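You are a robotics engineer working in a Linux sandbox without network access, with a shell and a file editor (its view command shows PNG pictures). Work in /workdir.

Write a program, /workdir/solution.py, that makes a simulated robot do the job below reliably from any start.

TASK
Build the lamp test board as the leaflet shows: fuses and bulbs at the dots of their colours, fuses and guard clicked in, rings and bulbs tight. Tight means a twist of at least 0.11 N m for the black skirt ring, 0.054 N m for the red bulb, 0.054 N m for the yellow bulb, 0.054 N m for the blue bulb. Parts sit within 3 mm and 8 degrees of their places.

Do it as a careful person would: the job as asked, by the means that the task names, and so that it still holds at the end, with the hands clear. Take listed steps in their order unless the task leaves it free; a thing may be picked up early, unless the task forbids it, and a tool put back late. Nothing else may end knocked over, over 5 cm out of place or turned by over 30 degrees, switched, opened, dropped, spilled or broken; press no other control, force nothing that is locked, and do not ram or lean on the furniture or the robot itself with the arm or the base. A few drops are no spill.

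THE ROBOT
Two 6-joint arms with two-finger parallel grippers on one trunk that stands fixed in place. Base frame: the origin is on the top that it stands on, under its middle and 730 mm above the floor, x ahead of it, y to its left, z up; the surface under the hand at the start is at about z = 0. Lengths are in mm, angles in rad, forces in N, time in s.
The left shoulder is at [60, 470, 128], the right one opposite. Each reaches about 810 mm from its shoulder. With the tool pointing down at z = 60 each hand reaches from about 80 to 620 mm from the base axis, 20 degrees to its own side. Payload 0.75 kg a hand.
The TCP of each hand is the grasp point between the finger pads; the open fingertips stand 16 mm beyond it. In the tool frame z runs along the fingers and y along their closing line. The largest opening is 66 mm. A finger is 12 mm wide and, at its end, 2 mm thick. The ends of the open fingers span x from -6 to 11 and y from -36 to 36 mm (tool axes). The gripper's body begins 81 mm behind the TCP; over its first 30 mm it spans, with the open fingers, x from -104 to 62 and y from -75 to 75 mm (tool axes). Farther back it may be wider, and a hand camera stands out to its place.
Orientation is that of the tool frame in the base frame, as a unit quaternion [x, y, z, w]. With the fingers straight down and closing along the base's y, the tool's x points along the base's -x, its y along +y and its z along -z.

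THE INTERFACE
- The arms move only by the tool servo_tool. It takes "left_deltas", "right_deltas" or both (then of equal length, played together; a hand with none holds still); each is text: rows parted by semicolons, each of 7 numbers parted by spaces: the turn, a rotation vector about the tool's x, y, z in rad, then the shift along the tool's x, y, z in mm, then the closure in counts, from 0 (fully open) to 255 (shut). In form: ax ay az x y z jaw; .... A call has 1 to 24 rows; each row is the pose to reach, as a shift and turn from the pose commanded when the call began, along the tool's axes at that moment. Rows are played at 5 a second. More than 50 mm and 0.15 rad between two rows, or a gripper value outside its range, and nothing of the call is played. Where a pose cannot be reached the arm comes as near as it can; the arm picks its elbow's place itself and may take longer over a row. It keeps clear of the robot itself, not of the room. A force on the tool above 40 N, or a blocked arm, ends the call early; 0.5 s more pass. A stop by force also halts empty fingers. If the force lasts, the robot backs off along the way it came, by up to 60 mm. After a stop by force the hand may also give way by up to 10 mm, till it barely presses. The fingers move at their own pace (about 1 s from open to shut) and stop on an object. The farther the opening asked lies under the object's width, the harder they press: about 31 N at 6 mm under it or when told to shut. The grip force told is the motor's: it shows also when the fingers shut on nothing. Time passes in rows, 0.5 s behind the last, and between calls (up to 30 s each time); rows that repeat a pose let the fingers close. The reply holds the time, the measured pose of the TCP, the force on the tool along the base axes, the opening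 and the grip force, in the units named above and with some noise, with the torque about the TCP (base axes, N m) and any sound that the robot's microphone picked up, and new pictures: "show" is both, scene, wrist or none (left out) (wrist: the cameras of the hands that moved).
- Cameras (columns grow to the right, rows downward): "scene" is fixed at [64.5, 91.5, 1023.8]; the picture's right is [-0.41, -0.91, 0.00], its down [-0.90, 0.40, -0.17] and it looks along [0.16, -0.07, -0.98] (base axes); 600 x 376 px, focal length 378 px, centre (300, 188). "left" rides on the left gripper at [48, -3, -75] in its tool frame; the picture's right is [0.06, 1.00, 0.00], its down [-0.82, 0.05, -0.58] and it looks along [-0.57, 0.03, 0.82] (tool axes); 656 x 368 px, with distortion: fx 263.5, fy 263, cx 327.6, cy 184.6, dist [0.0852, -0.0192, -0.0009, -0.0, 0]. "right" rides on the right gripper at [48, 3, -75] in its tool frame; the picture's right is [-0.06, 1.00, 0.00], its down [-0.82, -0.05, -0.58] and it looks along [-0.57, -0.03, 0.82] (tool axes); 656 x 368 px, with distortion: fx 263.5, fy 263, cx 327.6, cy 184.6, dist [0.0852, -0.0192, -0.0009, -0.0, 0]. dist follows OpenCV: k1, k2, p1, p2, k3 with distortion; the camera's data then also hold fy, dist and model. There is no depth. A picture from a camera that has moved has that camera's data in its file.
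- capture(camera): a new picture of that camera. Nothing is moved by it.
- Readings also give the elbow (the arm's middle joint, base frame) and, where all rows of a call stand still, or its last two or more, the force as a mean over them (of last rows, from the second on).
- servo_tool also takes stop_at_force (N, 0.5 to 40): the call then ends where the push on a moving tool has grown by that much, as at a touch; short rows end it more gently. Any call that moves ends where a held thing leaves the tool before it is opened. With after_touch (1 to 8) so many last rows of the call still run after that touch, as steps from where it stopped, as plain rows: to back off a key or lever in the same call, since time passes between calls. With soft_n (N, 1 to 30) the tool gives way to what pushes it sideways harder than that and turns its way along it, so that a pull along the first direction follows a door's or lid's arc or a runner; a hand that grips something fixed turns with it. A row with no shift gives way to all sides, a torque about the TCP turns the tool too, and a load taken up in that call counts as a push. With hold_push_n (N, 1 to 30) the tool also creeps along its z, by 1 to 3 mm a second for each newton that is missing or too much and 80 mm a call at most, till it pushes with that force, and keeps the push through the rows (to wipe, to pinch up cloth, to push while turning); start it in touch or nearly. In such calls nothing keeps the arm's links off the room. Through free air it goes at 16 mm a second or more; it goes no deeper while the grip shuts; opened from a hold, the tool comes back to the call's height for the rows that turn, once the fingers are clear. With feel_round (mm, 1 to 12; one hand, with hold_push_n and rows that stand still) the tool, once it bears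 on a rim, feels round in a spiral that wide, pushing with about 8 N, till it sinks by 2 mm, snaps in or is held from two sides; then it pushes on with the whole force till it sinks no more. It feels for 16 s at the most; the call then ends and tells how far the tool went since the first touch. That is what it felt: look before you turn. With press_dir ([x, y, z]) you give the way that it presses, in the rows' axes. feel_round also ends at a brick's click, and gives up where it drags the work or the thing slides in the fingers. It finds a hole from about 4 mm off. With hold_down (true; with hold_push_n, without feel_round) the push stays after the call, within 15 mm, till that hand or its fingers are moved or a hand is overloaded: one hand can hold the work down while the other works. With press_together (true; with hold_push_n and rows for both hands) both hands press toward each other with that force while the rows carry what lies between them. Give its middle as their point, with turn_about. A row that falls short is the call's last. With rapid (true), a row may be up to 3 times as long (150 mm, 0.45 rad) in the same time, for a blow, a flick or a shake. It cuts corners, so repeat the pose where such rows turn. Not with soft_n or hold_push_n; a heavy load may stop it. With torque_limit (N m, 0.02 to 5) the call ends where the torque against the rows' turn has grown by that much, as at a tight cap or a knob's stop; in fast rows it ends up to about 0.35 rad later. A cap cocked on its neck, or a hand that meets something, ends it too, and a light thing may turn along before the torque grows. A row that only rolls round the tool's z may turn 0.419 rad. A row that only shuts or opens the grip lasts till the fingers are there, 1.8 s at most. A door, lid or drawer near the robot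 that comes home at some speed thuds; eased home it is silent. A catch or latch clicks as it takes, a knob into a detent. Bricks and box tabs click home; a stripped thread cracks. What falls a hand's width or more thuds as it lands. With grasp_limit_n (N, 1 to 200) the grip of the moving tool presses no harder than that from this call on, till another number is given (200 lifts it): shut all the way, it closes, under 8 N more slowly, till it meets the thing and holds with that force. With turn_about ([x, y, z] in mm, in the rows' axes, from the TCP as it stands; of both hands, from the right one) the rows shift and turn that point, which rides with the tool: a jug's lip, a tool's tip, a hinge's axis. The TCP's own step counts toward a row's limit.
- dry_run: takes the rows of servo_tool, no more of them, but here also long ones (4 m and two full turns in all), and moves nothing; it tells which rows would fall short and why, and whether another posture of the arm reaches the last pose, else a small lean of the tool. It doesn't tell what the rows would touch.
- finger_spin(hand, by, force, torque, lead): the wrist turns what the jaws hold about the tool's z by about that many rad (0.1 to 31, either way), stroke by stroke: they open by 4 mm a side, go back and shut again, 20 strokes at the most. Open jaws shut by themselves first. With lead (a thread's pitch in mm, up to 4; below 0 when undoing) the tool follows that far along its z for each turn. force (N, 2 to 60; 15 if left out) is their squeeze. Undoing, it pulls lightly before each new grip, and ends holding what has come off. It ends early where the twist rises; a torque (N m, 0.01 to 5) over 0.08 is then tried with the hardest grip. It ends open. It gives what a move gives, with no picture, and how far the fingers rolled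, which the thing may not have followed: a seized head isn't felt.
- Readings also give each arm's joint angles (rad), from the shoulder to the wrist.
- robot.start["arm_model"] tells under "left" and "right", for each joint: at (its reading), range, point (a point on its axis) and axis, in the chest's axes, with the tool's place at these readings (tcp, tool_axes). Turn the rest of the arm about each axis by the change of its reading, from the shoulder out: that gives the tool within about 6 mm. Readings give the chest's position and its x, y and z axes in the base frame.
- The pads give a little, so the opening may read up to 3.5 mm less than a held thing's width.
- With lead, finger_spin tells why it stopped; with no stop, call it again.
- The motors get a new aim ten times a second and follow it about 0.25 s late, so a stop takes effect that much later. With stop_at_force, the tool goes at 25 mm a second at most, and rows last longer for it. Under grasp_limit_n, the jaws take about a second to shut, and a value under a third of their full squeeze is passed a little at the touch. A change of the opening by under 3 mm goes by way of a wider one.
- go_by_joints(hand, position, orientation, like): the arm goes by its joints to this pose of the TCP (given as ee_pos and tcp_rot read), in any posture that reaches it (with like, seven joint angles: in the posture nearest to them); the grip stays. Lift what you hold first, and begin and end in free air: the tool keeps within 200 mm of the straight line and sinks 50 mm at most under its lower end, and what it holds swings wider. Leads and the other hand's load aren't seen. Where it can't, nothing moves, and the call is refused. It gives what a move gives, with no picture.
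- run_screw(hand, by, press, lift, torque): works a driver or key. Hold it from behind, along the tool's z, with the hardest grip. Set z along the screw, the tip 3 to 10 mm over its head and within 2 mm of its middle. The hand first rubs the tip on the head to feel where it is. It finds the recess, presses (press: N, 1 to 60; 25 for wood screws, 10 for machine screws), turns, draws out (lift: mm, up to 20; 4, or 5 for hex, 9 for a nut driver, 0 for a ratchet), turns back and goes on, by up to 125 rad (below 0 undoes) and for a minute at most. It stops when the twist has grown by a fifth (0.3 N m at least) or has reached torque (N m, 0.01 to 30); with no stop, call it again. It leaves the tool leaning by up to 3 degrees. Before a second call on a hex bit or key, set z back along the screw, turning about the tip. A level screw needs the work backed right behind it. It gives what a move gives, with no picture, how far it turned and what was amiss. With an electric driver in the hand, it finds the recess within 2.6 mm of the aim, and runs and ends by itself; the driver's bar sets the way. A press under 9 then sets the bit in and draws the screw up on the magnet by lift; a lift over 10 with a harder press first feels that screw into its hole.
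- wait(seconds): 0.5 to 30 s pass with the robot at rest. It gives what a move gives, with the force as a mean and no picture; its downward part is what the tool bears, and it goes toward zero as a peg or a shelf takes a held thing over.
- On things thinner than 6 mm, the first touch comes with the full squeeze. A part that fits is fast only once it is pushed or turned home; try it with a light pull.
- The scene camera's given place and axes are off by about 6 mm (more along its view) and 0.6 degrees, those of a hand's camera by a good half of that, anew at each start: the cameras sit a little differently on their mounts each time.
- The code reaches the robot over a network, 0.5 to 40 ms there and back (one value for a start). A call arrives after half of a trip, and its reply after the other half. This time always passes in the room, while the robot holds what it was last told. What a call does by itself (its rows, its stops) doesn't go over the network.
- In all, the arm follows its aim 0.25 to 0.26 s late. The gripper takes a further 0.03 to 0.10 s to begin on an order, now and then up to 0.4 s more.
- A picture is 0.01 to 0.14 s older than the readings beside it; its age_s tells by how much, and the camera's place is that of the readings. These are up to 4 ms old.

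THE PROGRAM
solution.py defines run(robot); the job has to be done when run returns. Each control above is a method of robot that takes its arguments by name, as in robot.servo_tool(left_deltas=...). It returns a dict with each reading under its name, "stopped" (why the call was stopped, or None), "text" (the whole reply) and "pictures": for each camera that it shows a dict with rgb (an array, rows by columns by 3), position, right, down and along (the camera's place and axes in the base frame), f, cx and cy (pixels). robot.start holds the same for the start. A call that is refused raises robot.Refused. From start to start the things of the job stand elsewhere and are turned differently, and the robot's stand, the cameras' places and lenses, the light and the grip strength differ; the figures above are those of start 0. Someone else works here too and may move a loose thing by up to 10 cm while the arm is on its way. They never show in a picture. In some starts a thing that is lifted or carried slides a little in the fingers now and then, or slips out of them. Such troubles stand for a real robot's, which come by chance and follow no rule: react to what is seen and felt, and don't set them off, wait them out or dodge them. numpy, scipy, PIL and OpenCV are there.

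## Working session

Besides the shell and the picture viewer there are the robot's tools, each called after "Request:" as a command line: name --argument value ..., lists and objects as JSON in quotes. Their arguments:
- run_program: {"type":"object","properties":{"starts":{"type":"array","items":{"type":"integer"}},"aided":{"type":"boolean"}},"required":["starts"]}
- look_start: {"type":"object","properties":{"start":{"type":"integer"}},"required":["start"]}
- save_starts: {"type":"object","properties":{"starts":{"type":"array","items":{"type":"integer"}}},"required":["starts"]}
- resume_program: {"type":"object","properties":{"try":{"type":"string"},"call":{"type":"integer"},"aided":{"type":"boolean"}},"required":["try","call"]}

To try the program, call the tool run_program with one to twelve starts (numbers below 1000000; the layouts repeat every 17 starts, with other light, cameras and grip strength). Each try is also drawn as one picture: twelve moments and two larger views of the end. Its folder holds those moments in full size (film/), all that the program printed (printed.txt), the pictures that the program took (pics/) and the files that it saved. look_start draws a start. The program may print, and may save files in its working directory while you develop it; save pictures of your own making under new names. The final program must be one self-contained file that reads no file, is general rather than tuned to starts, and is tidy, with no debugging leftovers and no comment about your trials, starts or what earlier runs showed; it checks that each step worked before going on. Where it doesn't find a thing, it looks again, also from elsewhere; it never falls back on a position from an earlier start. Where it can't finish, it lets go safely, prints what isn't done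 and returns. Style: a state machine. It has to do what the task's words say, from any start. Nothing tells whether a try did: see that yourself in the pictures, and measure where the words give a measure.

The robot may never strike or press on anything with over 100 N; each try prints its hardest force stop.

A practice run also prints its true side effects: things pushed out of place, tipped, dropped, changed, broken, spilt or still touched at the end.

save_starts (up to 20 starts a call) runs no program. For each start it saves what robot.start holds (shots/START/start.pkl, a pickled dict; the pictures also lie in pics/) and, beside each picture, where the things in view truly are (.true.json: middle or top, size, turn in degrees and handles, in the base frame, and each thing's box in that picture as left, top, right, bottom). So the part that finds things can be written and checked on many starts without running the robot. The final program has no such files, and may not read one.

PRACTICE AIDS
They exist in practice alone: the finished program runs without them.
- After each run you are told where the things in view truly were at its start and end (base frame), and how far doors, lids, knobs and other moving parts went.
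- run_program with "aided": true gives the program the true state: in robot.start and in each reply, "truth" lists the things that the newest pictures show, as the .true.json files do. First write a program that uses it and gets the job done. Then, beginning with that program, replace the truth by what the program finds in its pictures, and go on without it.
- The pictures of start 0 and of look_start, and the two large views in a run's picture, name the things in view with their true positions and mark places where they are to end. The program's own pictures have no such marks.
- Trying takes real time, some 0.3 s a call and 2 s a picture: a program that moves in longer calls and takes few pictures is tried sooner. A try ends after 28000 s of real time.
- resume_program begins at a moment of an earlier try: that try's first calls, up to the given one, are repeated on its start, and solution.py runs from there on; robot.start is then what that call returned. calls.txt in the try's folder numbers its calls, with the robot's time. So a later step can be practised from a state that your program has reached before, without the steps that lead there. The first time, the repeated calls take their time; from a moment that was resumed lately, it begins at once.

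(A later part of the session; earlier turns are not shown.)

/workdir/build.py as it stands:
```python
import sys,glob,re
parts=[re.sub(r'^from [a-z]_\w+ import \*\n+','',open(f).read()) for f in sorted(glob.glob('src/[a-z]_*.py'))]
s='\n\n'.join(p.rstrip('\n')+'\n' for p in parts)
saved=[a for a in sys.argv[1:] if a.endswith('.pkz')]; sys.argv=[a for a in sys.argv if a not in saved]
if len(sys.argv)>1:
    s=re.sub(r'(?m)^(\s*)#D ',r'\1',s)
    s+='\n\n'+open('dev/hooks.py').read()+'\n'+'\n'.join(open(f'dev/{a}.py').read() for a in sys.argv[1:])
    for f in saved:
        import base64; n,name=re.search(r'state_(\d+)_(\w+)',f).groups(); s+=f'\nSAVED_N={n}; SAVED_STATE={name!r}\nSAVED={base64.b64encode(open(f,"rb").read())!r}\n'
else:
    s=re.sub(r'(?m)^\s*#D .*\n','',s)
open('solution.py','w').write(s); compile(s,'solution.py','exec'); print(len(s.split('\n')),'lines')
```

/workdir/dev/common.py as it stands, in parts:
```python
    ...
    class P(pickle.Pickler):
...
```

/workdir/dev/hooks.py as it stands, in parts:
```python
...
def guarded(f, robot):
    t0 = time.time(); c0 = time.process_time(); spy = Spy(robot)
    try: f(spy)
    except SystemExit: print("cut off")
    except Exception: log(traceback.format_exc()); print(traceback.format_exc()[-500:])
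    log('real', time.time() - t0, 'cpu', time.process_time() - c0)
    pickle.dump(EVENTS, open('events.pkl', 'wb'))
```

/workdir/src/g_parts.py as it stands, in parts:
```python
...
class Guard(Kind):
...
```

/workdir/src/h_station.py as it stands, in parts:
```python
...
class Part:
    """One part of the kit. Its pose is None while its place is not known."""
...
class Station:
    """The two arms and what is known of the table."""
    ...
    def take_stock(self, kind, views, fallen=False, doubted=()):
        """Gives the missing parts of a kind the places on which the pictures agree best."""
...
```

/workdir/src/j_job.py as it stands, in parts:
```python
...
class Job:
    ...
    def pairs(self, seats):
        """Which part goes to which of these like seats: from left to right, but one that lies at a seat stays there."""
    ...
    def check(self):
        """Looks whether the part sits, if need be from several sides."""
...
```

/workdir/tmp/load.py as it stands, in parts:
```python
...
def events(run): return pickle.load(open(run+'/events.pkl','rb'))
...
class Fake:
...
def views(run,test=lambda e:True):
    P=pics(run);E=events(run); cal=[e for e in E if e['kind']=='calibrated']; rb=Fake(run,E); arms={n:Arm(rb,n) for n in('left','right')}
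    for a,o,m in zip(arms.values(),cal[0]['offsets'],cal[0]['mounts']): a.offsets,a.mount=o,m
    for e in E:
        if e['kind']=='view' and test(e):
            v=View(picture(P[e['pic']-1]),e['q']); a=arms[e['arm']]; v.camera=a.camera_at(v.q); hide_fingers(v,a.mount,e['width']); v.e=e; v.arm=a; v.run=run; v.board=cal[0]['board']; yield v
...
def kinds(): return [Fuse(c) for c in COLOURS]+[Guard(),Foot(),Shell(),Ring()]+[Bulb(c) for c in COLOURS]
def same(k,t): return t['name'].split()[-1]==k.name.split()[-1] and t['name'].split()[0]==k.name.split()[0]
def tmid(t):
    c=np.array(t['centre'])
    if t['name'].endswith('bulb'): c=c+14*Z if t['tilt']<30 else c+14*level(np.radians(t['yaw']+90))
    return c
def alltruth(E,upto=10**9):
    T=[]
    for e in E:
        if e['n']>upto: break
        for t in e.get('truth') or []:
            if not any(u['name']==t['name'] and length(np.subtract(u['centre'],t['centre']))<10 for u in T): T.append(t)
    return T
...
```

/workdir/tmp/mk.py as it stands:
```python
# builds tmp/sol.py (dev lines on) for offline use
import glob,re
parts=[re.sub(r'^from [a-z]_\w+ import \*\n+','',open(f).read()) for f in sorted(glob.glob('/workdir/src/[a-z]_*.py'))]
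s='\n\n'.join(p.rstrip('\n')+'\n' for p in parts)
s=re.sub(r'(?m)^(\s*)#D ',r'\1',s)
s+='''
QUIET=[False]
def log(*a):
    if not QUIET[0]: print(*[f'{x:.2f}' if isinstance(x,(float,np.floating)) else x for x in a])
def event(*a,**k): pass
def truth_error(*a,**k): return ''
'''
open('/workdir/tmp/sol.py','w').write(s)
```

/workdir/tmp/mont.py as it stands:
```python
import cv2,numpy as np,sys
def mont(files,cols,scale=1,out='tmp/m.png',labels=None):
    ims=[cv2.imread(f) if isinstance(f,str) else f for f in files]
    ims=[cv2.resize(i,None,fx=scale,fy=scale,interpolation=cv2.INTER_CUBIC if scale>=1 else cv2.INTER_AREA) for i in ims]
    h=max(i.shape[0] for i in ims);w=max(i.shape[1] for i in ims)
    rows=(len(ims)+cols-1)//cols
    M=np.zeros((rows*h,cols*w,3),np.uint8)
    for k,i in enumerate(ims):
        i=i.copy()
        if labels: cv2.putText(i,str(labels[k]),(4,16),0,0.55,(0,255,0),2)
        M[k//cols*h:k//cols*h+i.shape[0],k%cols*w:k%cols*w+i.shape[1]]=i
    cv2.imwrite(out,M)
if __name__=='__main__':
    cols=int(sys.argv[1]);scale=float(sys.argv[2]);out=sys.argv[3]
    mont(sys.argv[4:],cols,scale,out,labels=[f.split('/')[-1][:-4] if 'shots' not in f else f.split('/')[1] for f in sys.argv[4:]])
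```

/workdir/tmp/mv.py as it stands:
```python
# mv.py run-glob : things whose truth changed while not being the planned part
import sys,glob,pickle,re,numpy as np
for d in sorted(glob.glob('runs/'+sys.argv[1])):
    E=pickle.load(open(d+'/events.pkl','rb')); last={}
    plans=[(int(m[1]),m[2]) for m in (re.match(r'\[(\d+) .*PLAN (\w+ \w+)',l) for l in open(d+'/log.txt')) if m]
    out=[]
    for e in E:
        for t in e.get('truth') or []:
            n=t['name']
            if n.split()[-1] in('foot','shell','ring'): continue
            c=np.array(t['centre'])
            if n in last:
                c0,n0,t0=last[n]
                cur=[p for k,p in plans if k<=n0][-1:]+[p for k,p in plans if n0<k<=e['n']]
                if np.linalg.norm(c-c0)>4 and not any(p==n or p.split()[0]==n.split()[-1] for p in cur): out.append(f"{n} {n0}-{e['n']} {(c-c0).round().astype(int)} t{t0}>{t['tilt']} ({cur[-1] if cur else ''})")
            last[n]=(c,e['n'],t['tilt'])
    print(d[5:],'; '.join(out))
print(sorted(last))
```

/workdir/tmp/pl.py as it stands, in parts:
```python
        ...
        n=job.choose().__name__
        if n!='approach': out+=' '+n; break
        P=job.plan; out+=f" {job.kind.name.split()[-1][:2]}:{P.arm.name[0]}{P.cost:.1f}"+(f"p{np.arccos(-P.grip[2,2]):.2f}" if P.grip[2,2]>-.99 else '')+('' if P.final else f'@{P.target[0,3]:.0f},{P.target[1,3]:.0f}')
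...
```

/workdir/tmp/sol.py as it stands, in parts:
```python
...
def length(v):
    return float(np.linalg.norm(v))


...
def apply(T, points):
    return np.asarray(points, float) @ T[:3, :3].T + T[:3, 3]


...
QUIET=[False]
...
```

```bash
cd /workdir && cat > tmp/stock.py <<'E'
from load import *
QUIET[0]=True
import time
K=[k for k in kinds() if sys.argv[1] in k.name]
for run in sorted(glob.glob('runs/'+sys.argv[2])):
    if not glob.glob(run+'/events.pkl'): continue
    E=events(run); cal=[e for e in E if e['kind']=='calibrated'][0]; V=list(views(run,lambda e:e['n']<=cal['n'])); T=alltruth(E,cal['n'])
    for k in K:
        n=1 if k.clicks or 'bulb' in k.name else 3
        S=Station(Fake(run,E),[Part(k) for _ in range(n)]+[Part(Guard())]); S.board=cal['board']
        sol.truth_error=lambda kind,P:'' if any(same(k,t) and length((tmid(t)-apply(P,k.middle))[:2])<20 for t in T) else f'X{P[:2,3].round()}'
        sol.log=lambda *a:print(run[-2:],*a); S.take_stock(k,V)
E
(python3 tmp/stock.py shell '021_start6*' > /tmp/o1 2>&1 &); sed -i "s/if n!='approach': out/if n=='size_up': job.part.sized_up_at=job.part.middle; continue\n        if n!='approach': out/" tmp/pl.py; python3 tmp/pl.py '021_start6[1-5]' 2>&1 | cut -c1-330; sleep 20; cat /tmp/o1
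```

```text
start61 12s  fu:r0.0 fu:r0.1 fu:r0.3 gu:r0.3 fo:l0.0 fo:l0.4 fo:l1.2@160,-24 fo:r0.0 sh:r0.0 sh:r0.2 sh:l0.6p0.15 ri:r0.0/5 ri:r0.1/5 ri:r1.2p0.30/5 bu:l0.4/5 bu:l1.0p0.30/5 bu:l1.3@176,24 bu:r0.0/5 finish
start62 5s  fu:r0.0 fu:r0.3 fu:r0.3 gu:r0.8p0.15 fo:l0.0 fo:l0.1 fo:l1.1p0.30 sh:r0.1 sh:l0.1 sh:r0.1 ri:r0.0/5 ri:r0.1/5 ri:r1.1p0.30/5 bu:l0.0/5 bu:l0.1/5 bu:l1.2p0.30/5 finish
start63 10s  fu:r0.2 fu:r0.9p0.15 fu:r1.4p0.30 gu:r1.3p0.30 fo:l0.0 fo:l0.0 fo:l0.0 sh:r0.2 sh:r1.3p0.30 sh:r1.6@136,-72 sh:l0.3 ri:r0.1/5 ri:r1.1p0.30/5 ri:r1.5@128,-72 ri:l0.3/5 bu:l0.0/5 bu:l0.2/5 bu:l0.5p0.15/5 finish
start64 9s  fu:r0.0 fu:l0.2 fu:r1.0p0.30 gu:r0.4 fo:l0.0 fo:l0.2 fo:l0.5p0.15 sh:r0.4p0.15 sh:r0.4 sh:r2.2p0.30@-120,96 sh:l0.0 ri:r0.0/5 ri:r0.4/5 ri:r1.9p0.45/5 bu:l0.0/5 bu:l0.0/5 bu:l0.2/5 finish
start65 6s  fu:l0.2 fu:r0.3 fu:r1.3p0.30 gu:r0.9p0.15 fo:l0.0 fo:l0.0 fo:l0.6p0.15 sh:l0.0 sh:r0.1 sh:r1.0p0.15 ri:r0.0/5 ri:r0.8p0.15/5 ri:r1.3@144,40 ri:l0.0/5 bu:l0.0/5 bu:l0.1/5 bu:l0.4p0.15/5 finish
```

```bash
cd /workdir && sleep 45; cat /tmp/o1
```

```text
(no output)
```

```bash
cd /workdir && while pgrep -f tmp/stock.py >/dev/null; do sleep 3; done; cat /tmp/o1
```

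```text
60 stock brass shell 0.88 0.88 0.87 0.53X[406.  35.] 0.46X[477. 201.]
61 stock brass shell 0.88 0.86 0.70 0.44X[ 599. -111.] 0.39X[415.  30.]
62 stock brass shell 0.85 0.84 0.82 0.50X[545. -46.] 0.39X[ 361. -319.]
63 stock brass shell 0.82 0.80 0.79 0.41X[585. -56.] 0.37X[480.  66.]
64 stock brass shell 0.86 0.85 0.85 0.47X[285. 216.] 0.45X[283. 184.]
65 stock brass shell 0.86 0.83 0.81 0.54X[420. 196.] 0.49X[401. 236.]
66 stock brass shell 0.87 0.84 0.80 0.45X[428. 191.] 0.43X[407. 280.]
67 stock brass shell 0.81 0.81 0.74 0.45X[408. 192.] 0.37X[414. 257.]
```

```bash
cd /workdir && sed -i "s/'cpu', time.process_time() - c0)/'cpu', time.process_time() - c0, 'MB', __import__('resource').getrusage(0).ru_maxrss \/\/ 1024)/" dev/hooks.py && python3 build.py common t10 && timeout 200 python3 tmp/sim.py 60 2>&1 | tail -3
```

```text
2446 lines
296 0s] -- report
[331 p296 0s] real 92.96 cpu 92.90 MB 354
```

Request:
run_program --starts '[68,69,70,71,72,73,74,76,77,80,82]' --aided true

```text
start 68: the program ran to its end; ended at 1229 s after 814 calls; force stops 0; side effects: none; picture: runs/024_start68/film.png
truly, at the start (base frame, mm): wooden lamp base middle [242.0, -43.0, 17.0], turned -84.0 degrees; cream holder foot middle [93.0, 14.0, 12.0], turned 65.0 degrees; brass lamp shell middle [175.0, -272.0, 13.0], turned 10.0 degrees; cream holder foot middle [194.0, 200.0, 12.0], turned 99.0 degrees; brass lamp shell middle [252.0, -369.0, 13.0], turned -98.0 degrees; cream holder foot middle [369.0, 265.0, 12.0], turned 67.0 degrees; brass lamp shell middle [511.0, -286.0, 13.0], turned 2.0 degrees; black skirt ring middle [65.0, -196.0, 14.0], turned 43.0 degrees; red bulb middle [408.0, 33.0, 41.0], turned -106.0 degrees; red fuse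 middle [367.0, -224.0, 9.0], turned -162.0 degrees; black skirt ring middle [268.0, -254.0, 14.0], turned -113.0 degrees; yellow bulb middle [391.0, -24.0, 41.0], turned -106.0 degrees; yellow fuse middle [370.0, -116.0, 14.0], turned -88.0 degrees; black skirt ring middle [341.0, -320.0, 14.0], turned 104.0 degrees; blue bulb middle [424.0, 91.0, 41.0], turned -106.0 degrees; blue fuse middle [371.0, -166.0, 14.0], turned -88.0 degrees
truly, at the end (base frame, mm): wooden lamp base middle [239.0, -46.0, 17.0], turned -84.0 degrees; cream holder foot middle [273.0, -138.0, 31.0], turned 95.0 degrees; cream holder foot middle [263.0, -43.0, 31.0], turned 94.0 degrees; cream holder foot middle [253.0, 52.0, 31.0], turned 95.0 degrees; black skirt ring middle [253.0, 52.0, 43.0], turned 19.0 degrees; red bulb middle [253.0, 52.0, 66.0], turned 80.0 degrees; red fuse middle [192.0, 1.0, 31.0], turned 96.0 degrees; black skirt ring middle [263.0, -43.0, 43.0], turned -93.0 degrees; yellow bulb middle [263.0, -43.0, 66.0], turned 79.0 degrees; yellow fuse middle [197.0, -49.0, 31.0], turned -84.0 degrees; black skirt ring middle [273.0, -138.0, 43.0], turned 125.0 degrees; blue bulb middle [273.0, -138.0, 66.0], turned 18.0 degrees; blue fuse middle [202.0, -100.0, 31.0], turned -84.0 degrees; clear fuse guard middle [197.0, -50.0, 30.0], turned -84.0 degrees; grey dimmer module middle [285.0, -480.0, 14.0], turned -90.0 degrees; black pilot module middle [285.0, -420.0, 14.0], turned -90.0 degrees
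The lamp test board is built.

start 69: the program ran to its end; ended at 1171 s after 790 calls; force stops 0; side effects: none; picture: runs/024_start69/film.png
truly, at the start (base frame, mm): wooden lamp base middle [313.0, 111.0, 17.0], turned -92.0 degrees; cream holder foot middle [65.0, 220.0, 12.0], turned -9.0 degrees; brass lamp shell middle [110.0, 14.0, 13.0], turned 120.0 degrees; cream holder foot middle [149.0, 148.0, 12.0], turned -139.0 degrees; brass lamp shell middle [346.0, -82.0, 13.0], turned -23.0 degrees; cream holder foot middle [344.0, 338.0, 12.0], turned 54.0 degrees; brass lamp shell middle [465.0, -209.0, 13.0], turned -158.0 degrees; black skirt ring middle [243.0, -95.0, 14.0], turned -177.0 degrees; red bulb middle [442.0, 168.0, 41.0], turned -89.0 degrees; red fuse middle [420.0, -68.0, 14.0], turned -87.0 degrees; black skirt ring middle [327.0, -173.0, 14.0], turned -87.0 degrees; yellow bulb middle [444.0, 108.0, 41.0], turned -89.0 degrees; yellow fuse middle [414.0, 32.0, 14.0], turned -87.0 degrees; black skirt ring middle [440.0, -141.0, 14.0], turned -83.0 degrees; blue bulb middle [463.0, 353.0, 37.0], turned -170.0 degrees; blue fuse middle [417.0, -18.0, 14.0], turned -87.0 degrees
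truly, at the end (base frame, mm): wooden lamp base middle [311.0, 111.0, 17.0], turned -92.0 degrees; cream holder foot middle [335.0, 109.0, 31.0], turned 87.0 degrees; cream holder foot middle [331.0, 15.0, 31.0], turned -93.0 degrees; brass lamp shell middle [335.0, 109.0, 40.0], turned -96.0 degrees; cream holder foot middle [339.0, 204.0, 31.0], turned 87.0 degrees; black skirt ring middle [339.0, 204.0, 43.0], turned -149.0 degrees; red bulb middle [338.0, 204.0, 66.0], turned 84.0 degrees; red fuse middle [271.0, 162.0, 31.0], turned -92.0 degrees; black skirt ring middle [331.0, 15.0, 43.0], turned -72.0 degrees; yellow bulb middle [335.0, 109.0, 66.0], turned 86.0 degrees; yellow fuse middle [269.0, 112.0, 31.0], turned -92.0 degrees; black skirt ring middle [335.0, 109.0, 43.0], turned -18.0 degrees; blue bulb middle [331.0, 15.0, 66.0], turned -40.0 degrees; blue fuse middle [267.0, 63.0, 32.0], turned -92.0 degrees; clear fuse guard middle [269.0, 112.0, 30.0], turned -92.0 degrees; grey back box middle [400.0, -510.0, 13.0], turned -90.0 degrees
The lamp test board is built.

start 70: the program ran to its end; ended at 1133 s after 755 calls; force stops 0; side effects: none; picture: runs/024_start70/film.png
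truly, at the start (base frame, mm): wooden lamp base middle [255.0, -80.0, 17.0], turned -90.0 degrees; cream holder foot middle [293.0, 143.0, 12.0], turned 156.0 degrees; brass lamp shell middle [42.0, -175.0, 13.0], turned 77.0 degrees; cream holder foot middle [175.0, 274.0, 12.0], turned 107.0 degrees; brass lamp shell middle [473.0, -385.0, 13.0], turned -156.0 degrees; cream holder foot middle [352.0, 284.0, 12.0], turned -166.0 degrees; brass lamp shell middle [10.0, -114.0, 13.0], turned -101.0 degrees; black skirt ring middle [237.0, -321.0, 14.0], turned 88.0 degrees; red bulb middle [406.0, 4.0, 41.0], turned -84.0 degrees; red fuse middle [396.0, -252.0, 5.0], turned -92.0 degrees; black skirt ring middle [320.0, -291.0, 14.0], turned 12.0 degrees; yellow bulb middle [413.0, -55.0, 41.0], turned -84.0 degrees; yellow fuse middle [370.0, -125.0, 14.0], turned -90.0 degrees; black skirt ring middle [366.0, -361.0, 14.0], turned 167.0 degrees; blue bulb middle [259.0, 219.0, 37.0], turned -15.0 degrees; blue fuse middle [370.0, -175.0, 14.0], turned -90.0 degrees
truly, at the end (base frame, mm): wooden lamp base middle [256.0, -80.0, 17.0], turned -90.0 degrees; cream holder foot middle [280.0, -175.0, 31.0], turned 89.0 degrees; cream holder foot middle [279.0, -80.0, 31.0], turned -91.0 degrees; brass lamp shell middle [280.0, -175.0, 40.0], turned -95.0 degrees; cream holder foot middle [279.0, 16.0, 31.0], turned 89.0 degrees; black skirt ring middle [279.0, -80.0, 43.0], turned 103.0 degrees; red bulb middle [280.0, 16.0, 66.0], turned 94.0 degrees; red fuse middle [213.0, -29.0, 31.0], turned -90.0 degrees; black skirt ring middle [279.0, 16.0, 43.0], turned 40.0 degrees; yellow bulb middle [279.0, -80.0, 66.0], turned 105.0 degrees; yellow fuse middle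 [214.0, -79.0, 31.0], turned -90.0 degrees; black skirt ring middle [280.0, -175.0, 43.0], turned 166.0 degrees; blue bulb middle [280.0, -175.0, 66.0], turned 114.0 degrees; blue fuse middle [214.0, -129.0, 31.0], turned -90.0 degrees; clear fuse guard middle [214.0, -80.0, 30.0], turned -90.0 degrees; grey dimmer module middle [285.0, -480.0, 14.0], turned -90.0 degrees
The lamp test board is built.

start 71: the program ran to its end; ended at 1253 s after 838 calls; force stops 0; side effects: none; picture: runs/024_start71/film.png
truly, at the start (base frame, mm): wooden lamp base middle [292.0, 89.0, 17.0], turned -93.0 degrees; cream holder foot middle [231.0, 358.0, 12.0], turned 122.0 degrees; brass lamp shell middle [161.0, 16.0, 13.0], turned 13.0 degrees; cream holder foot middle [157.0, 222.0, 12.0], turned 171.0 degrees; brass lamp shell middle [163.0, -73.0, 13.0], turned -178.0 degrees; cream holder foot middle [428.0, 374.0, 12.0], turned -62.0 degrees; brass lamp shell middle [350.0, -197.0, 13.0], turned 49.0 degrees; black skirt ring middle [265.0, -133.0, 14.0], turned 14.0 degrees; red bulb middle [461.0, 194.0, 41.0], turned -80.0 degrees; red fuse middle [424.0, -63.0, 14.0], turned -82.0 degrees; black skirt ring middle [345.0, -131.0, 14.0], turned -89.0 degrees; yellow bulb middle [472.0, 135.0, 41.0], turned -80.0 degrees; yellow fuse middle [410.0, 36.0, 14.0], turned -82.0 degrees; black skirt ring middle [416.0, -140.0, 14.0], turned -83.0 degrees; blue bulb middle [451.0, 253.0, 41.0], turned -80.0 degrees; blue fuse middle [417.0, -13.0, 14.0], turned -82.0 degrees
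truly, at the end (base frame, mm): wooden lamp base middle [292.0, 90.0, 17.0], turned -93.0 degrees; cream holder foot middle [316.0, 88.0, 31.0], turned 86.0 degrees; cream holder foot middle [311.0, -7.0, 31.0], turned -95.0 degrees; cream holder foot middle [322.0, 182.0, 31.0], turned -94.0 degrees; black skirt ring middle [316.0, 88.0, 43.0], turned 24.0 degrees; red bulb middle [322.0, 182.0, 66.0], turned 94.0 degrees; red fuse middle [253.0, 141.0, 31.0], turned 87.0 degrees; black skirt ring middle [322.0, 182.0, 43.0], turned -41.0 degrees; yellow bulb middle [317.0, 87.0, 66.0], turned 92.0 degrees; yellow fuse middle [250.0, 92.0, 31.0], turned -93.0 degrees; black skirt ring middle [311.0, -7.0, 43.0], turned -59.0 degrees; blue bulb middle [310.0, -7.0, 66.0], turned 63.0 degrees; blue fuse middle [247.0, 42.0, 31.0], turned -93.0 degrees; clear fuse guard middle [250.0, 92.0, 30.0], turned -93.0 degrees; grey back box middle [400.0, -510.0, 13.0], turned -90.0 degrees; grey dimmer module middle [335.0, -330.0, 14.0], turned -90.0 degrees
The lamp test board is built.

start 72: the program ran to its end; ended at 1088 s after 715 calls; force stops 0; side effects: none; picture: runs/024_start72/film.png
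truly, at the start (base frame, mm): wooden lamp base middle [305.0, 70.0, 17.0], turned -90.0 degrees; cream holder foot middle [482.0, 328.0, 12.0], turned -69.0 degrees; brass lamp shell middle [134.0, 5.0, 13.0], turned -162.0 degrees; cream holder foot middle [500.0, 115.0, 12.0], turned -88.0 degrees; brass lamp shell middle [188.0, -173.0, 13.0], turned 120.0 degrees; cream holder foot middle [353.0, 267.0, 12.0], turned -76.0 degrees; brass lamp shell middle [189.0, -24.0, 13.0], turned 165.0 degrees; black skirt ring middle [62.0, -92.0, 14.0], turned -94.0 degrees; red bulb middle [436.0, 167.0, 41.0], turned -92.0 degrees; red fuse middle [402.0, -59.0, 14.0], turned -92.0 degrees; black skirt ring middle [330.0, -156.0, 14.0], turned 6.0 degrees; yellow bulb middle [434.0, 107.0, 41.0], turned -92.0 degrees; yellow fuse middle [404.0, 41.0, 14.0], turned -92.0 degrees; black skirt ring middle [413.0, -172.0, 14.0], turned -100.0 degrees; blue bulb middle [438.0, 227.0, 41.0], turned -92.0 degrees; blue fuse middle [403.0, -9.0, 14.0], turned -92.0 degrees
truly, at the end (base frame, mm): wooden lamp base middle [305.0, 68.0, 17.0], turned -90.0 degrees; cream holder foot middle [328.0, 163.0, 31.0], turned -91.0 degrees; cream holder foot middle [329.0, -27.0, 31.0], turned -91.0 degrees; cream holder foot middle [329.0, 68.0, 31.0], turned -91.0 degrees; black skirt ring middle [328.0, 163.0, 43.0], turned -12.0 degrees; red bulb middle [328.0, 163.0, 66.0], turned 100.0 degrees; red fuse middle [262.0, 117.0, 31.0], turned -90.0 degrees; black skirt ring middle [329.0, 68.0, 43.0], turned 17.0 degrees; yellow bulb middle [329.0, 68.0, 66.0], turned 69.0 degrees; yellow fuse middle [263.0, 68.0, 31.0], turned -90.0 degrees; black skirt ring middle [329.0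, -27.0, 43.0], turned -87.0 degrees; blue bulb middle [330.0, -27.0, 66.0], turned 53.0 degrees; blue fuse middle [263.0, 18.0, 31.0], turned -90.0 degrees; clear fuse guard middle [263.0, 68.0, 30.0], turned -89.0 degrees; grey back box middle [400.0, -510.0, 13.0], turned -90.0 degrees; grey dimmer module middle [335.0, -330.0, 14.0], turned -90.0 degrees
The lamp test board is built.

start 73: the program ran to its end; ended at 1208 s after 811 calls; force stops 0; side effects: none; picture: runs/024_start73/film.png
truly, at the start (base frame, mm): wooden lamp base middle [316.0, 17.0, 17.0], turned -90.0 degrees; cream holder foot middle [354.0, 219.0, 12.0], turned -149.0 degrees; brass lamp shell middle [115.0, 3.0, 13.0], turned -39.0 degrees; cream holder foot middle [376.0, 352.0, 12.0], turned -86.0 degrees; brass lamp shell middle [204.0, 37.0, 13.0], turned -1.0 degrees; cream holder foot middle [470.0, 307.0, 12.0], turned 73.0 degrees; brass lamp shell middle [343.0, -259.0, 13.0], turned -153.0 degrees; black skirt ring middle [106.0, -139.0, 14.0], turned -122.0 degrees; red bulb middle [442.0, 136.0, 41.0], turned -100.0 degrees; red fuse middle [425.0, -112.0, 14.0], turned -86.0 degrees; black skirt ring middle [234.0, -215.0, 14.0], turned -119.0 degrees; yellow bulb middle [432.0, 77.0, 41.0], turned -100.0 degrees; yellow fuse middle [418.0, -12.0, 14.0], turned -86.0 degrees; black skirt ring middle [463.0, -185.0, 14.0], turned -129.0 degrees; blue bulb middle [453.0, 195.0, 41.0], turned -100.0 degrees; blue fuse middle [421.0, -62.0, 14.0], turned -86.0 degrees
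truly, at the end (base frame, mm): wooden lamp base middle [316.0, 17.0, 17.0], turned -90.0 degrees; cream holder foot middle [340.0, -78.0, 31.0], turned 89.0 degrees; brass lamp shell middle [340.0, 17.0, 40.0], turned -94.0 degrees; cream holder foot middle [340.0, 111.0, 31.0], turned -91.0 degrees; cream holder foot middle [340.0, 16.0, 31.0], turned 89.0 degrees; black skirt ring middle [340.0, 111.0, 43.0], turned -96.0 degrees; red bulb middle [340.0, 111.0, 66.0], turned 77.0 degrees; red fuse middle [274.0, 67.0, 31.0], turned -90.0 degrees; black skirt ring middle [340.0, -78.0, 43.0], turned -126.0 degrees; yellow bulb middle [340.0, 17.0, 66.0], turned 63.0 degrees; yellow fuse middle [274.0, 17.0, 32.0], turned -90.0 degrees; black skirt ring middle [340.0, 16.0, 43.0], turned -100.0 degrees; blue bulb middle [341.0, -78.0, 66.0], turned 31.0 degrees; blue fuse middle [274.0, -33.0, 31.0], turned -90.0 degrees; clear fuse guard middle [274.0, 17.0, 30.0], turned -90.0 degrees; grey dimmer module middle [335.0, -380.0, 14.0], turned -90.0 degrees
The lamp test board is built.

start 74: the program ran to its end; ended at 1124 s after 740 calls; force stops 0; side effects: none; picture: runs/024_start74/film.png
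truly, at the start (base frame, mm): wooden lamp base middle [208.0, 84.0, 17.0], turned 95.0 degrees; cream holder foot middle [133.0, 345.0, 12.0], turned 97.0 degrees; brass lamp shell middle [54.0, -217.0, 13.0], turned 19.0 degrees; cream holder foot middle [340.0, 382.0, 12.0], turned 165.0 degrees; brass lamp shell middle [109.0, -286.0, 13.0], turned -21.0 degrees; cream holder foot middle [394.0, 299.0, 12.0], turned -82.0 degrees; brass lamp shell middle [420.0, -299.0, 13.0], turned 151.0 degrees; black skirt ring middle [168.0, -121.0, 14.0], turned -47.0 degrees; red bulb middle [334.0, 166.0, 41.0], turned -88.0 degrees; red fuse middle [278.0, -233.0, 5.0], turned 26.0 degrees; black skirt ring middle [190.0, -210.0, 14.0], turned -97.0 degrees; yellow bulb middle [336.0, 106.0, 41.0], turned -88.0 degrees; yellow fuse middle [357.0, -2.0, 5.0], turned -103.0 degrees; black skirt ring middle [342.0, -250.0, 14.0], turned -72.0 degrees; blue bulb middle [332.0, 226.0, 41.0], turned -88.0 degrees; blue fuse middle [321.0, -27.0, 14.0], turned -92.0 degrees
truly, at the end (base frame, mm): wooden lamp base middle [209.0, 85.0, 17.0], turned 96.0 degrees; cream holder foot middle [185.0, 83.0, 31.0], turned 94.0 degrees; cream holder foot middle [175.0, 177.0, 31.0], turned 94.0 degrees; cream holder foot middle [194.0, -12.0, 31.0], turned -86.0 degrees; black skirt ring middle [175.0, 177.0, 43.0], turned -42.0 degrees; red bulb middle [194.0, -11.0, 66.0], turned 66.0 degrees; red fuse middle [255.0, 39.0, 31.0], turned 96.0 degrees; black skirt ring middle [185.0, 83.0, 43.0], turned -79.0 degrees; yellow bulb middle [185.0, 83.0, 66.0], turned 68.0 degrees; yellow fuse middle [250.0, 88.0, 31.0], turned -84.0 degrees; black skirt ring middle [194.0, -12.0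, 43.0], turned -31.0 degrees; blue bulb middle [175.0, 178.0, 66.0], turned 63.0 degrees; blue fuse middle [246.0, 138.0, 31.0], turned -84.0 degrees; clear fuse guard middle [250.0, 89.0, 30.0], turned -85.0 degrees; grey dimmer module middle [285.0, -380.0, 14.0], turned -90.0 degrees; grey back box middle [350.0, -560.0, 13.0], turned -90.0 degrees
The lamp test board is built.

start 76: the program ran to its end; ended at 1197 s after 785 calls; force stops 0; side effects: none; picture: runs/024_start76/film.png
truly, at the start (base frame, mm): wooden lamp base middle [257.0, -131.0, 17.0], turned -90.0 degrees; cream holder foot middle [117.0, -56.0, 12.0], turned 5.0 degrees; brass lamp shell middle [363.0, -284.0, 13.0], turned -143.0 degrees; cream holder foot middle [197.0, 184.0, 12.0], turned 166.0 degrees; brass lamp shell middle [80.0, -299.0, 13.0], turned -166.0 degrees; cream holder foot middle [398.0, 146.0, 12.0], turned 128.0 degrees; brass lamp shell middle [147.0, -159.0, 13.0], turned -18.0 degrees; black skirt ring middle [63.0, -174.0, 14.0], turned -41.0 degrees; red bulb middle [302.0, 124.0, 41.0], turned -83.0 degrees; red fuse middle [368.0, -184.0, 14.0], turned -100.0 degrees; black skirt ring middle [282.0, -333.0, 14.0], turned -40.0 degrees; yellow bulb middle [310.0, 65.0, 41.0], turned -83.0 degrees; yellow fuse middle [385.0, -85.0, 14.0], turned -100.0 degrees; black skirt ring middle [359.0, -357.0, 14.0], turned 174.0 degrees; blue bulb middle [294.0, 184.0, 41.0], turned -83.0 degrees; blue fuse middle [376.0, -135.0, 14.0], turned -100.0 degrees
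truly, at the end (base frame, mm): wooden lamp base middle [257.0, -130.0, 17.0], turned -91.0 degrees; cream holder foot middle [280.0, -226.0, 31.0], turned -92.0 degrees; cream holder foot middle [282.0, -35.0, 31.0], turned 88.0 degrees; cream holder foot middle [281.0, -130.0, 31.0], turned 88.0 degrees; black skirt ring middle [282.0, -35.0, 43.0], turned -73.0 degrees; red bulb middle [282.0, -35.0, 66.0], turned 91.0 degrees; red fuse middle [215.0, -79.0, 31.0], turned -91.0 degrees; black skirt ring middle [281.0, -130.0, 43.0], turned -18.0 degrees; yellow bulb middle [281.0, -130.0, 66.0], turned 79.0 degrees; yellow fuse middle [215.0, -129.0, 31.0], turned -91.0 degrees; black skirt ring middle [280.0, -226.0, 43.0], turned -142.0 degrees; blue bulb middle [280.0, -226.0, 66.0], turned 34.0 degrees; blue fuse middle [214.0, -179.0, 31.0], turned -91.0 degrees; clear fuse guard middle [215.0, -130.0, 30.0], turned -90.0 degrees; grey dimmer module middle [285.0, -480.0, 14.0], turned -90.0 degrees; black pilot module middle [285.0, -420.0, 14.0], turned -90.0 degrees
The lamp test board is built.

start 77: the program ran to its end; ended at 1171 s after 769 calls; force stops 0; side effects: none; picture: runs/024_start77/film.png
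truly, at the start (base frame, mm): wooden lamp base middle [305.0, 70.0, 17.0], turned -90.0 degrees; cream holder foot middle [221.0, 380.0, 12.0], turned 25.0 degrees; brass lamp shell middle [175.0, 60.0, 13.0], turned 115.0 degrees; cream holder foot middle [184.0, 168.0, 12.0], turned -158.0 degrees; brass lamp shell middle [157.0, -30.0, 13.0], turned -53.0 degrees; cream holder foot middle [311.0, 344.0, 12.0], turned 86.0 degrees; brass lamp shell middle [124.0, -93.0, 13.0], turned 40.0 degrees; black skirt ring middle [259.0, -175.0, 14.0], turned -65.0 degrees; red bulb middle [479.0, 166.0, 41.0], turned -88.0 degrees; red fuse middle [417.0, -69.0, 14.0], turned -92.0 degrees; black skirt ring middle [335.0, -153.0, 14.0], turned -73.0 degrees; yellow bulb middle [481.0, 106.0, 41.0], turned -88.0 degrees; yellow fuse middle [398.0, 38.0, 5.0], turned 101.0 degrees; black skirt ring middle [401.0, -144.0, 14.0], turned -93.0 degrees; blue bulb middle [378.0, 404.0, 37.0], turned 93.0 degrees; blue fuse middle [418.0, -19.0, 14.0], turned -92.0 degrees
truly, at the end (base frame, mm): wooden lamp base middle [306.0, 70.0, 17.0], turned -90.0 degrees; cream holder foot middle [330.0, 165.0, 31.0], turned 88.0 degrees; cream holder foot middle [330.0, -26.0, 31.0], turned -91.0 degrees; cream holder foot middle [330.0, 70.0, 31.0], turned 88.0 degrees; black skirt ring middle [330.0, -26.0, 43.0], turned -58.0 degrees; red bulb middle [330.0, 165.0, 66.0], turned 72.0 degrees; red fuse middle [264.0, 120.0, 31.0], turned -90.0 degrees; black skirt ring middle [330.0, 165.0, 43.0], turned -47.0 degrees; yellow bulb middle [329.0, 70.0, 66.0], turned 75.0 degrees; yellow fuse middle [264.0, 69.0, 31.0], turned 90.0 degrees; black skirt ring middle [330.0, 70.0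, 43.0], turned -79.0 degrees; blue bulb middle [330.0, -26.0, 66.0], turned -133.0 degrees; blue fuse middle [264.0, 20.0, 31.0], turned -90.0 degrees; clear fuse guard middle [264.0, 70.0, 30.0], turned 90.0 degrees; grey back box middle [400.0, -510.0, 13.0], turned -90.0 degrees; grey dimmer module middle [335.0, -330.0, 14.0], turned -90.0 degrees
The lamp test board is built.

start 80: the program ran to its end; ended at 1372 s after 953 calls; force stops 0; side effects: none; picture: runs/024_start80/film.png
truly, at the start (base frame, mm): wooden lamp base middle [243.0, 89.0, 17.0], turned 51.0 degrees; cream holder foot middle [208.0, 310.0, 12.0], turned 79.0 degrees; brass lamp shell middle [162.0, -250.0, 13.0], turned 177.0 degrees; cream holder foot middle [385.0, 349.0, 12.0], turned 76.0 degrees; brass lamp shell middle [521.0, -252.0, 13.0], turned -22.0 degrees; cream holder foot middle [506.0, 302.0, 12.0], turned 59.0 degrees; brass lamp shell middle [436.0, -220.0, 13.0], turned 154.0 degrees; black skirt ring middle [174.0, -169.0, 14.0], turned 8.0 degrees; red bulb middle [467.0, 141.0, 41.0], turned -98.0 degrees; red fuse middle [434.0, -133.0, 14.0], turned -93.0 degrees; black skirt ring middle [275.0, -255.0, 14.0], turned -100.0 degrees; yellow bulb middle [458.0, 82.0, 41.0], turned -98.0 degrees; yellow fuse middle [440.0, -34.0, 14.0], turned -93.0 degrees; black skirt ring middle [339.0, -147.0, 14.0], turned -134.0 degrees; blue bulb middle [475.0, 201.0, 41.0], turned -98.0 degrees; blue fuse middle [437.0, -84.0, 14.0], turned -93.0 degrees
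truly, at the end (base frame, mm): wooden lamp base middle [244.0, 86.0, 17.0], turned 51.0 degrees; cream holder foot middle [225.0, 101.0, 31.0], turned 49.0 degrees; cream holder foot middle [285.0, 175.0, 31.0], turned 49.0 degrees; brass lamp shell middle [165.0, 27.0, 40.0], turned 47.0 degrees; cream holder foot middle [165.0, 27.0, 31.0], turned 50.0 degrees; black skirt ring middle [225.0, 101.0, 43.0], turned 8.0 degrees; red bulb middle [165.0, 27.0, 66.0], turned 66.0 degrees; red fuse middle [245.0, 21.0, 31.0], turned -129.0 degrees; black skirt ring middle [165.0, 27.0, 43.0], turned -63.0 degrees; yellow bulb middle [224.0, 101.0, 66.0], turned 60.0 degrees; yellow fuse middle [276.0, 60.0, 31.0], turned -129.0 degrees; black skirt ring middle [285.0, 175.0, 43.0], turned -86.0 degrees; blue bulb middle [285.0, 175.0, 66.0], turned 86.0 degrees; blue fuse middle [308.0, 98.0, 31.0], turned -129.0 degrees; clear fuse guard middle [276.0, 60.0, 30.0], turned 51.0 degrees; white outlet module middle [260.0, -380.0, 11.0], turned -90.0 degrees
The lamp test board is built.

start 82: the program ran to its end; ended at 1112 s after 743 calls; force stops 0; side effects: none; picture: runs/024_start82/film.png
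truly, at the start (base frame, mm): wooden lamp base middle [262.0, 68.0, 17.0], turned -95.0 degrees; cream holder foot middle [252.0, 440.0, 12.0], turned -116.0 degrees; brass lamp shell middle [119.0, 55.0, 13.0], turned -135.0 degrees; cream holder foot middle [293.0, 298.0, 12.0], turned 121.0 degrees; brass lamp shell middle [83.0, -187.0, 13.0], turned -91.0 degrees; cream holder foot middle [51.0, 255.0, 12.0], turned -32.0 degrees; brass lamp shell middle [436.0, -151.0, 13.0], turned -17.0 degrees; black skirt ring middle [190.0, -146.0, 14.0], turned -121.0 degrees; red bulb middle [425.0, 160.0, 41.0], turned -81.0 degrees; red fuse middle [370.0, -75.0, 14.0], turned -90.0 degrees; black skirt ring middle [294.0, -156.0, 14.0], turned 97.0 degrees; yellow bulb middle [434.0, 101.0, 41.0], turned -81.0 degrees; yellow fuse middle [370.0, 25.0, 14.0], turned -90.0 degrees; black skirt ring middle [366.0, -176.0, 14.0], turned -89.0 degrees; blue bulb middle [435.0, 315.0, 37.0], turned 116.0 degrees; blue fuse middle [370.0, -25.0, 14.0], turned -90.0 degrees
truly, at the end (base frame, mm): wooden lamp base middle [261.0, 67.0, 17.0], turned -95.0 degrees; cream holder foot middle [293.0, 160.0, 31.0], turned -96.0 degrees; cream holder foot middle [285.0, 65.0, 31.0], turned 84.0 degrees; cream holder foot middle [278.0, -29.0, 31.0], turned 84.0 degrees; black skirt ring middle [293.0, 160.0, 43.0], turned -96.0 degrees; red bulb middle [293.0, 160.0, 66.0], turned 90.0 degrees; red fuse middle [224.0, 120.0, 32.0], turned -95.0 degrees; black skirt ring middle [285.0, 65.0, 43.0], turned 115.0 degrees; yellow bulb middle [286.0, 64.0, 66.0], turned 75.0 degrees; yellow fuse middle [220.0, 70.0, 31.0], turned -95.0 degrees; black skirt ring middle [278.0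, -29.0, 43.0], turned -71.0 degrees; blue bulb middle [278.0, -29.0, 66.0], turned -115.0 degrees; blue fuse middle [216.0, 21.0, 31.0], turned -95.0 degrees; clear fuse guard middle [220.0, 70.0, 30.0], turned -94.0 degrees; grey back box middle [350.0, -510.0, 13.0], turned -90.0 degrees; grey dimmer module middle [285.0, -330.0, 14.0], turned -90.0 degrees
The lamp test board is built.
```

```bash
cd /workdir; mkdir -p keep && cp -r src keep/src_024 && grep -h real runs/024*/log.txt | cut -c1-80 | head -4; grep -E "TROUBLE|start_over|-- search|-- tamp|-- unscrew|-- find_base|put_back|tight way|  trim|left the|thud|REFUSED" runs/024*/log.txt | sed 's/runs.024_start//; s/.log.txt//' | cut -c1-150 | head -60; python3 tmp/mv.py '024*' | cut -c1-200
```

```text
[814 p114 1230s] real 1798.50 cpu 113.49 MB 342
[790 p107 1171s] real 1749.75 cpu 104.22 MB 337
[755 p103 1133s] real 1692.65 cpu 99.78 MB 339
[838 p114 1253s] real 1829.20 cpu 110.24 MB 336
68:[66 p27 158s] TROUBLE the fingers missed the red fuse
68:[72 p28 165s] -- search
68:[142 p38 246s] TROUBLE the fingers missed the red fuse
68:[205 p45 325s]   trim [-0.3  -0.62  4.37] w 25.00 30.20 F [-1.7 -2.8 -1.1] tw 0.11 lead [ 1. -0. -0.  3. -4. -7.] [0.49 1.26 0.  ] 4.56 [ 1.26  0.3
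68:[259 p52 398s] tight way 7.91 12.39 [ 270.25 -134.12   73.14]
68:[278 p55 424s] -- search
68:[361 p64 523s]   trim [-0.61 -0.19  5.39] w 27.60 30.10 F [-2.6 -6.9 -2. ] tw -0.12 lead [ 3. -0.  0. -3. -1.  8.] [0.82 0.66 0.  ] -0.16 [ 1.13  0
68:[362 p64 524s]   trim [0.89 0.63 5.49] w 27.60 30.00 F [1.9 2.5 0.7] tw -0.06 lead [3. 0. 0. 1. 2. 5.] [-0.67 -0.16  0.  ] -1.79 [ 1.13  0.45  1.41
68:[382 p66 548s] tight way 6.00 7.82 [248.12  51.51  98.83]
68:[672 p95 997s] tight way 7.82 6.42 [245.63  55.5  117.95]
69:[278 p52 408s] -- search
69:[486 p72 705s] -- start_over
70:[76 p28 166s]   trim [0.35 1.63 3.99] w 8.70 30.20 F [1.  4.2 0.3] tw 0.11 lead [  4.   0.  -1.   1.   6. -10.] [-0.09 -0.95  0.  ] -5.51 [ 1.22  0
70:[77 p28 167s]   trim [-0.11 -0.04  3.86] w 8.70 30.00 F [-0.9 -1.5 -0.8] tw 0.06 lead [ 4. -0. -1.  1.  1. -3.] [0.36 0.71 0.  ] 5.99 [ 1.22  0.34 
70:[223 p43 341s]   trim [ 0.53 -1.3   2.38] w 33.90 29.90 F [0.5 0.1 0. ] tw -0.17 lead [-4. -0. -2. -1.  2. -2.] [-0.42  1.02  0.  ] 4.56 [ 1.2   0.
70:[224 p43 342s]   trim [0.53 0.17 2.42] w 33.90 29.60 F [-2.1  4.8 -0.6] tw -0.14 lead [-4.  0. -2. -0. -1. -7.] [-0.42 -0.46  0.  ] -4.26 [ 1.2   0
71:[81 p28 170s]   trim [0.46 0.28 4.82] w 8.40 32.40 F [ 0.9 -3.9 -0.4] tw -0.10 lead [-4.  0. -2.  0.  4. -6.] [-0.07 -1.06  0.  ] 1.78 [ 1.12  0.34
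71:[82 p28 171s]   trim [ 0.07 -0.15  4.86] w 8.40 33.00 F [ 0.6 -2.8 -0.8] tw -0.11 lead [-3.  0. -2. -1.  2. -6.] [ 0.32 -0.63  0.  ] -0.72 [ 1.12  
71:[114 p31 210s]   trim [-0.   -0.62  6.6 ] w 8.80 33.50 F [-2.6 -5.6 -0.9] tw 0.12 lead [-2.  1. -1.  1. -2. -5.] [0.32 1.45 0.  ] -1.38 [ 1.21  0.6
71:[115 p31 211s]   trim [0.55 2.22 7.02] w 8.80 33.30 F [0.6 4.5 0.9] tw 0.06 lead [-2.  1. -0. -0.  6. -2.] [-0.21 -1.34  0.  ] 2.75 [ 1.21  0.64  1
71:[130 p33 229s] -- search
71:[233 p44 370s]   trim [ 1.24 -0.95  3.72] w 34.80 33.40 F [ 0.9 -2.5 -0.3] tw -0.09 lead [-3. -0. -1. -1. -1. -3.] [-0.78  0.44  0.  ] -1.58 [ 0.85
71:[234 p44 371s]   trim [ 1.27 -1.16  3.72] w 34.80 33.10 F [ 0.6 -3.2 -0.3] tw -0.13 lead [-3.  0. -1. -0.  4. -8.] [-0.82  0.65 -0.  ] -4.46 [ 0.85
71:[310 p54 462s]   trim [ 1.33 -1.14  3.69] w 28.00 32.60 F [ 0.6 -0.2  0.5] tw 0.12 lead [ 4.  0. -1. -4.  5.  6.] [-1.01  0.79  0.  ] -4.43 [ 0.84 
71:[311 p54 464s]   trim [0.69 0.16 3.69] w 28.00 32.60 F [2.2 0.9 0.2] tw 0.10 lead [ 2.  0. -1.  3.  3.  3.] [-0.37 -0.52  0.  ] 1.10 [ 0.84  0.2   
71:[424 p72 607s]   trim [0.67 1.17 4.3 ] w 42.00 32.50 F [-1.5 -1.5 -1.7] tw 0.03 lead [-2.  0.  4. -1. -0. -3.] [-0.47 -0.8   0.  ] 2.55 [ 1.09  0.6
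71:[425 p72 608s]   trim [-0.14 -0.29  4.29] w 42.00 32.50 F [-1.8 -2.4 -0.6] tw 0.10 lead [-2.  0.  4. -1. -5. -8.] [0.34 0.66 0.  ] -3.87 [ 1.09  0.
72:[74 p28 160s]   trim [ 1.16 -1.26  3.2 ] w 8.60 32.60 F [-0.1  0.  -1.3] tw -0.11 lead [-1. -0.  1. -1.  2. -5.] [-0.91  0.77  0.  ] -5.53 [ 1.1   
72:[104 p31 198s]   trim [-0.46  0.92  7.02] w 8.60 33.30 F [-0.8 -1.6 -0.3] tw 0.08 lead [ 3.  0. -1. -0. -3. -6.] [ 0.86 -0.02  0.  ] 2.85 [ 1.16  0
72:[203 p42 317s] -- search
72:[670 p95 1011s]   trim [ 0.34 -0.53  4.77] w 43.20 33.30 F [ 4.8 -9.3  1.9] tw 0.09 lead [-3.  1. -4. -0.  5.  6.] [-0.26  0.4   0.  ] 11.83 [ 1.08
72:[671 p95 1012s]   trim [-0.1   0.35  4.55] w 43.20 33.00 F [-0.8  0.2 -0.4] tw -0.10 lead [-3.  0. -2. -0.  1. -9.] [ 0.17 -0.48  0.  ] -13.17 [ 1.
73:[152 p37 254s]   trim [0.67 1.91 4.71] w 24.80 33.60 F [-0.2 -0.6  0.1] tw 0.14 lead [ 3. -1.  0.  2.  2. -9.] [-0.4  -1.37  0.  ] -2.26 [ 1.12  0.
73:[153 p37 255s]   trim [ 0.02 -0.16  4.21] w 24.80 32.80 F [-1.  -3.5 -0.6] tw 0.14 lead [  3.  -1.   1.   3.  -4. -10.] [0.23 0.65 0.  ] -0.64 [ 1.
73:[371 p61 526s] -- search
73:[555 p77 786s]   trim [ 1.3  -0.53 -0.16] w 66.00 0.00 F [-1.4  1.3 -1.2] tw 0.15 lead [-0. -0. -0.  4.  2.  5.] [-1.31  0.55  0.  ] -3.27 [0.89 0.
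74:[76 p28 168s]   trim [0.46 1.37 4.72] w 8.60 33.10 F [-0.5  0.1 -0.6] tw 0.08 lead [-3.  0. -1.  0. -1. -5.] [-0.26 -0.74  0.  ] 1.40 [ 1.26  0.72 
74:[225 p46 352s] tight way 5.25 5.34 [184.08  76.01  72.52]
74:[296 p56 442s] -- search
74:[300 p57 445s] tight way 7.02 5.02 [ -10.15 -271.67   63.5 ]
74:[308 p58 462s] tight way 6.33 1.77 [97.55 62.87 69.15]
74:[374 p64 548s]   trim [0.46 1.1  4.59] w 41.70 32.80 F [-0.5  2.4 -0.3] tw 0.12 lead [-4. -0.  0.  2.  3. -6.] [-0.32 -0.61  0.  ] 5.88 [ 1.3   0.4
74:[375 p64 550s]   trim [ 0.04 -0.41  4.49] w 41.70 33.30 F [-1.5 -4.6 -0.9] tw 0.13 lead [-4. -0.  0.  3. -2. -9.] [0.1 0.9 0. ] -1.67 [ 1.3   0.47 
76:[139 p35 234s] tight way 7.43 5.43 [ 438.68 -187.74   57.25]
77:[116 p33 223s] -- search
77:[123 p35 239s] -- search
77:[241 p49 384s]   trim [0.46 0.02 5.7 ] w 34.80 32.40 F [-2.6  3.  -1.5] tw 0.11 lead [-2. -1.  1.  2. -8.  4.] [ 0.19 -0.74  0.  ] 0.75 [0.84 0.3  
77:[242 p49 385s]   trim [ 1.06 -1.89  5.69] w 34.80 33.00 F [ 0.3  0.2 -0.9] tw 0.14 lead [-1. -0.  1. -2. -1.  9.] [-0.42  1.17  0.  ] 2.83 [0.84 0.
77:[426 p69 627s] -- search
80:[301 p55 424s] -- search
80:[351 p61 489s]   trim [-0.87 -0.07  5.31] w 28.10 23.60 F [-1.1 -3.5 -1.6] tw -0.15 lead [ 2.  0.  1. -1. -6. 11.] [1.02 0.49 0.  ] 7.17 [1.25 0.72
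80:[411 p66 567s]   trim [-0.34 -0.51  4.57] w 28.10 23.80 F [ 0.3 -0.1 -0.6] tw -0.13 lead [ 2. -1.  1. -3. -3. -8.] [0.69 0.05 0.  ] -1.53 [ 0.92  0
80:[412 p66 568s]   trim [-0.31 -0.52  4.6 ] w 28.10 24.60 F [-1.5  1.7 -1.1] tw -0.16 lead [ 2. -0.  1. -5. -4. -1.] [0.67 0.06 0.  ] 4.81 [ 0.92  0.
82:[228 p46 341s] tight way 5.52 16.29 [277.86 -25.98  73.35]
82:[236 p47 354s]   trim [ 0.67 -1.47  5.75] w 33.80 33.20 F [ 3.1 -5.5  0.5] tw 0.15 lead [-5. -0. -2.  3.  6. 10.] [-0.33  0.8   0.  ] 3.16 [1.1  0.
82:[237 p47 355s]   trim [-0.31  0.57  5.62] w 33.80 33.30 F [-2.9  7.3 -2.8] tw 0.12 lead [-4. -0. -1.  3. -3.  7.] [ 0.64 -1.23  0.  ] -2.60 [1.1  0
82:[320 p56 457s]   trim [-0.46 -0.99  1.97] w 28.10 33.10 F [ -4.9 -14.2  -3. ] tw -0.11 lead [ 4.  1.  2. -1. -8.  8.] [0.52 1.15 0.  ] -0.67 [ 1.19
024_start68 blue fuse 62-72 [-19   2   0] t0>0 (yellow fuse); wooden lamp base 89-96 [-3 -3  0] t0>0 (blue fuse); fuse rest 62-134 [-19   1   0] t0>0 (red fuse)
024_start69 
024_start70 
024_start71 
024_start72 
024_start73 
024_start74 
024_start76 
024_start77 
024_start80 
024_start82 
['blue bulb', 'blue fuse', 'clear fuse guard', 'red bulb', 'red fuse', 'wooden lamp base', 'yellow bulb', 'yellow fuse']
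```

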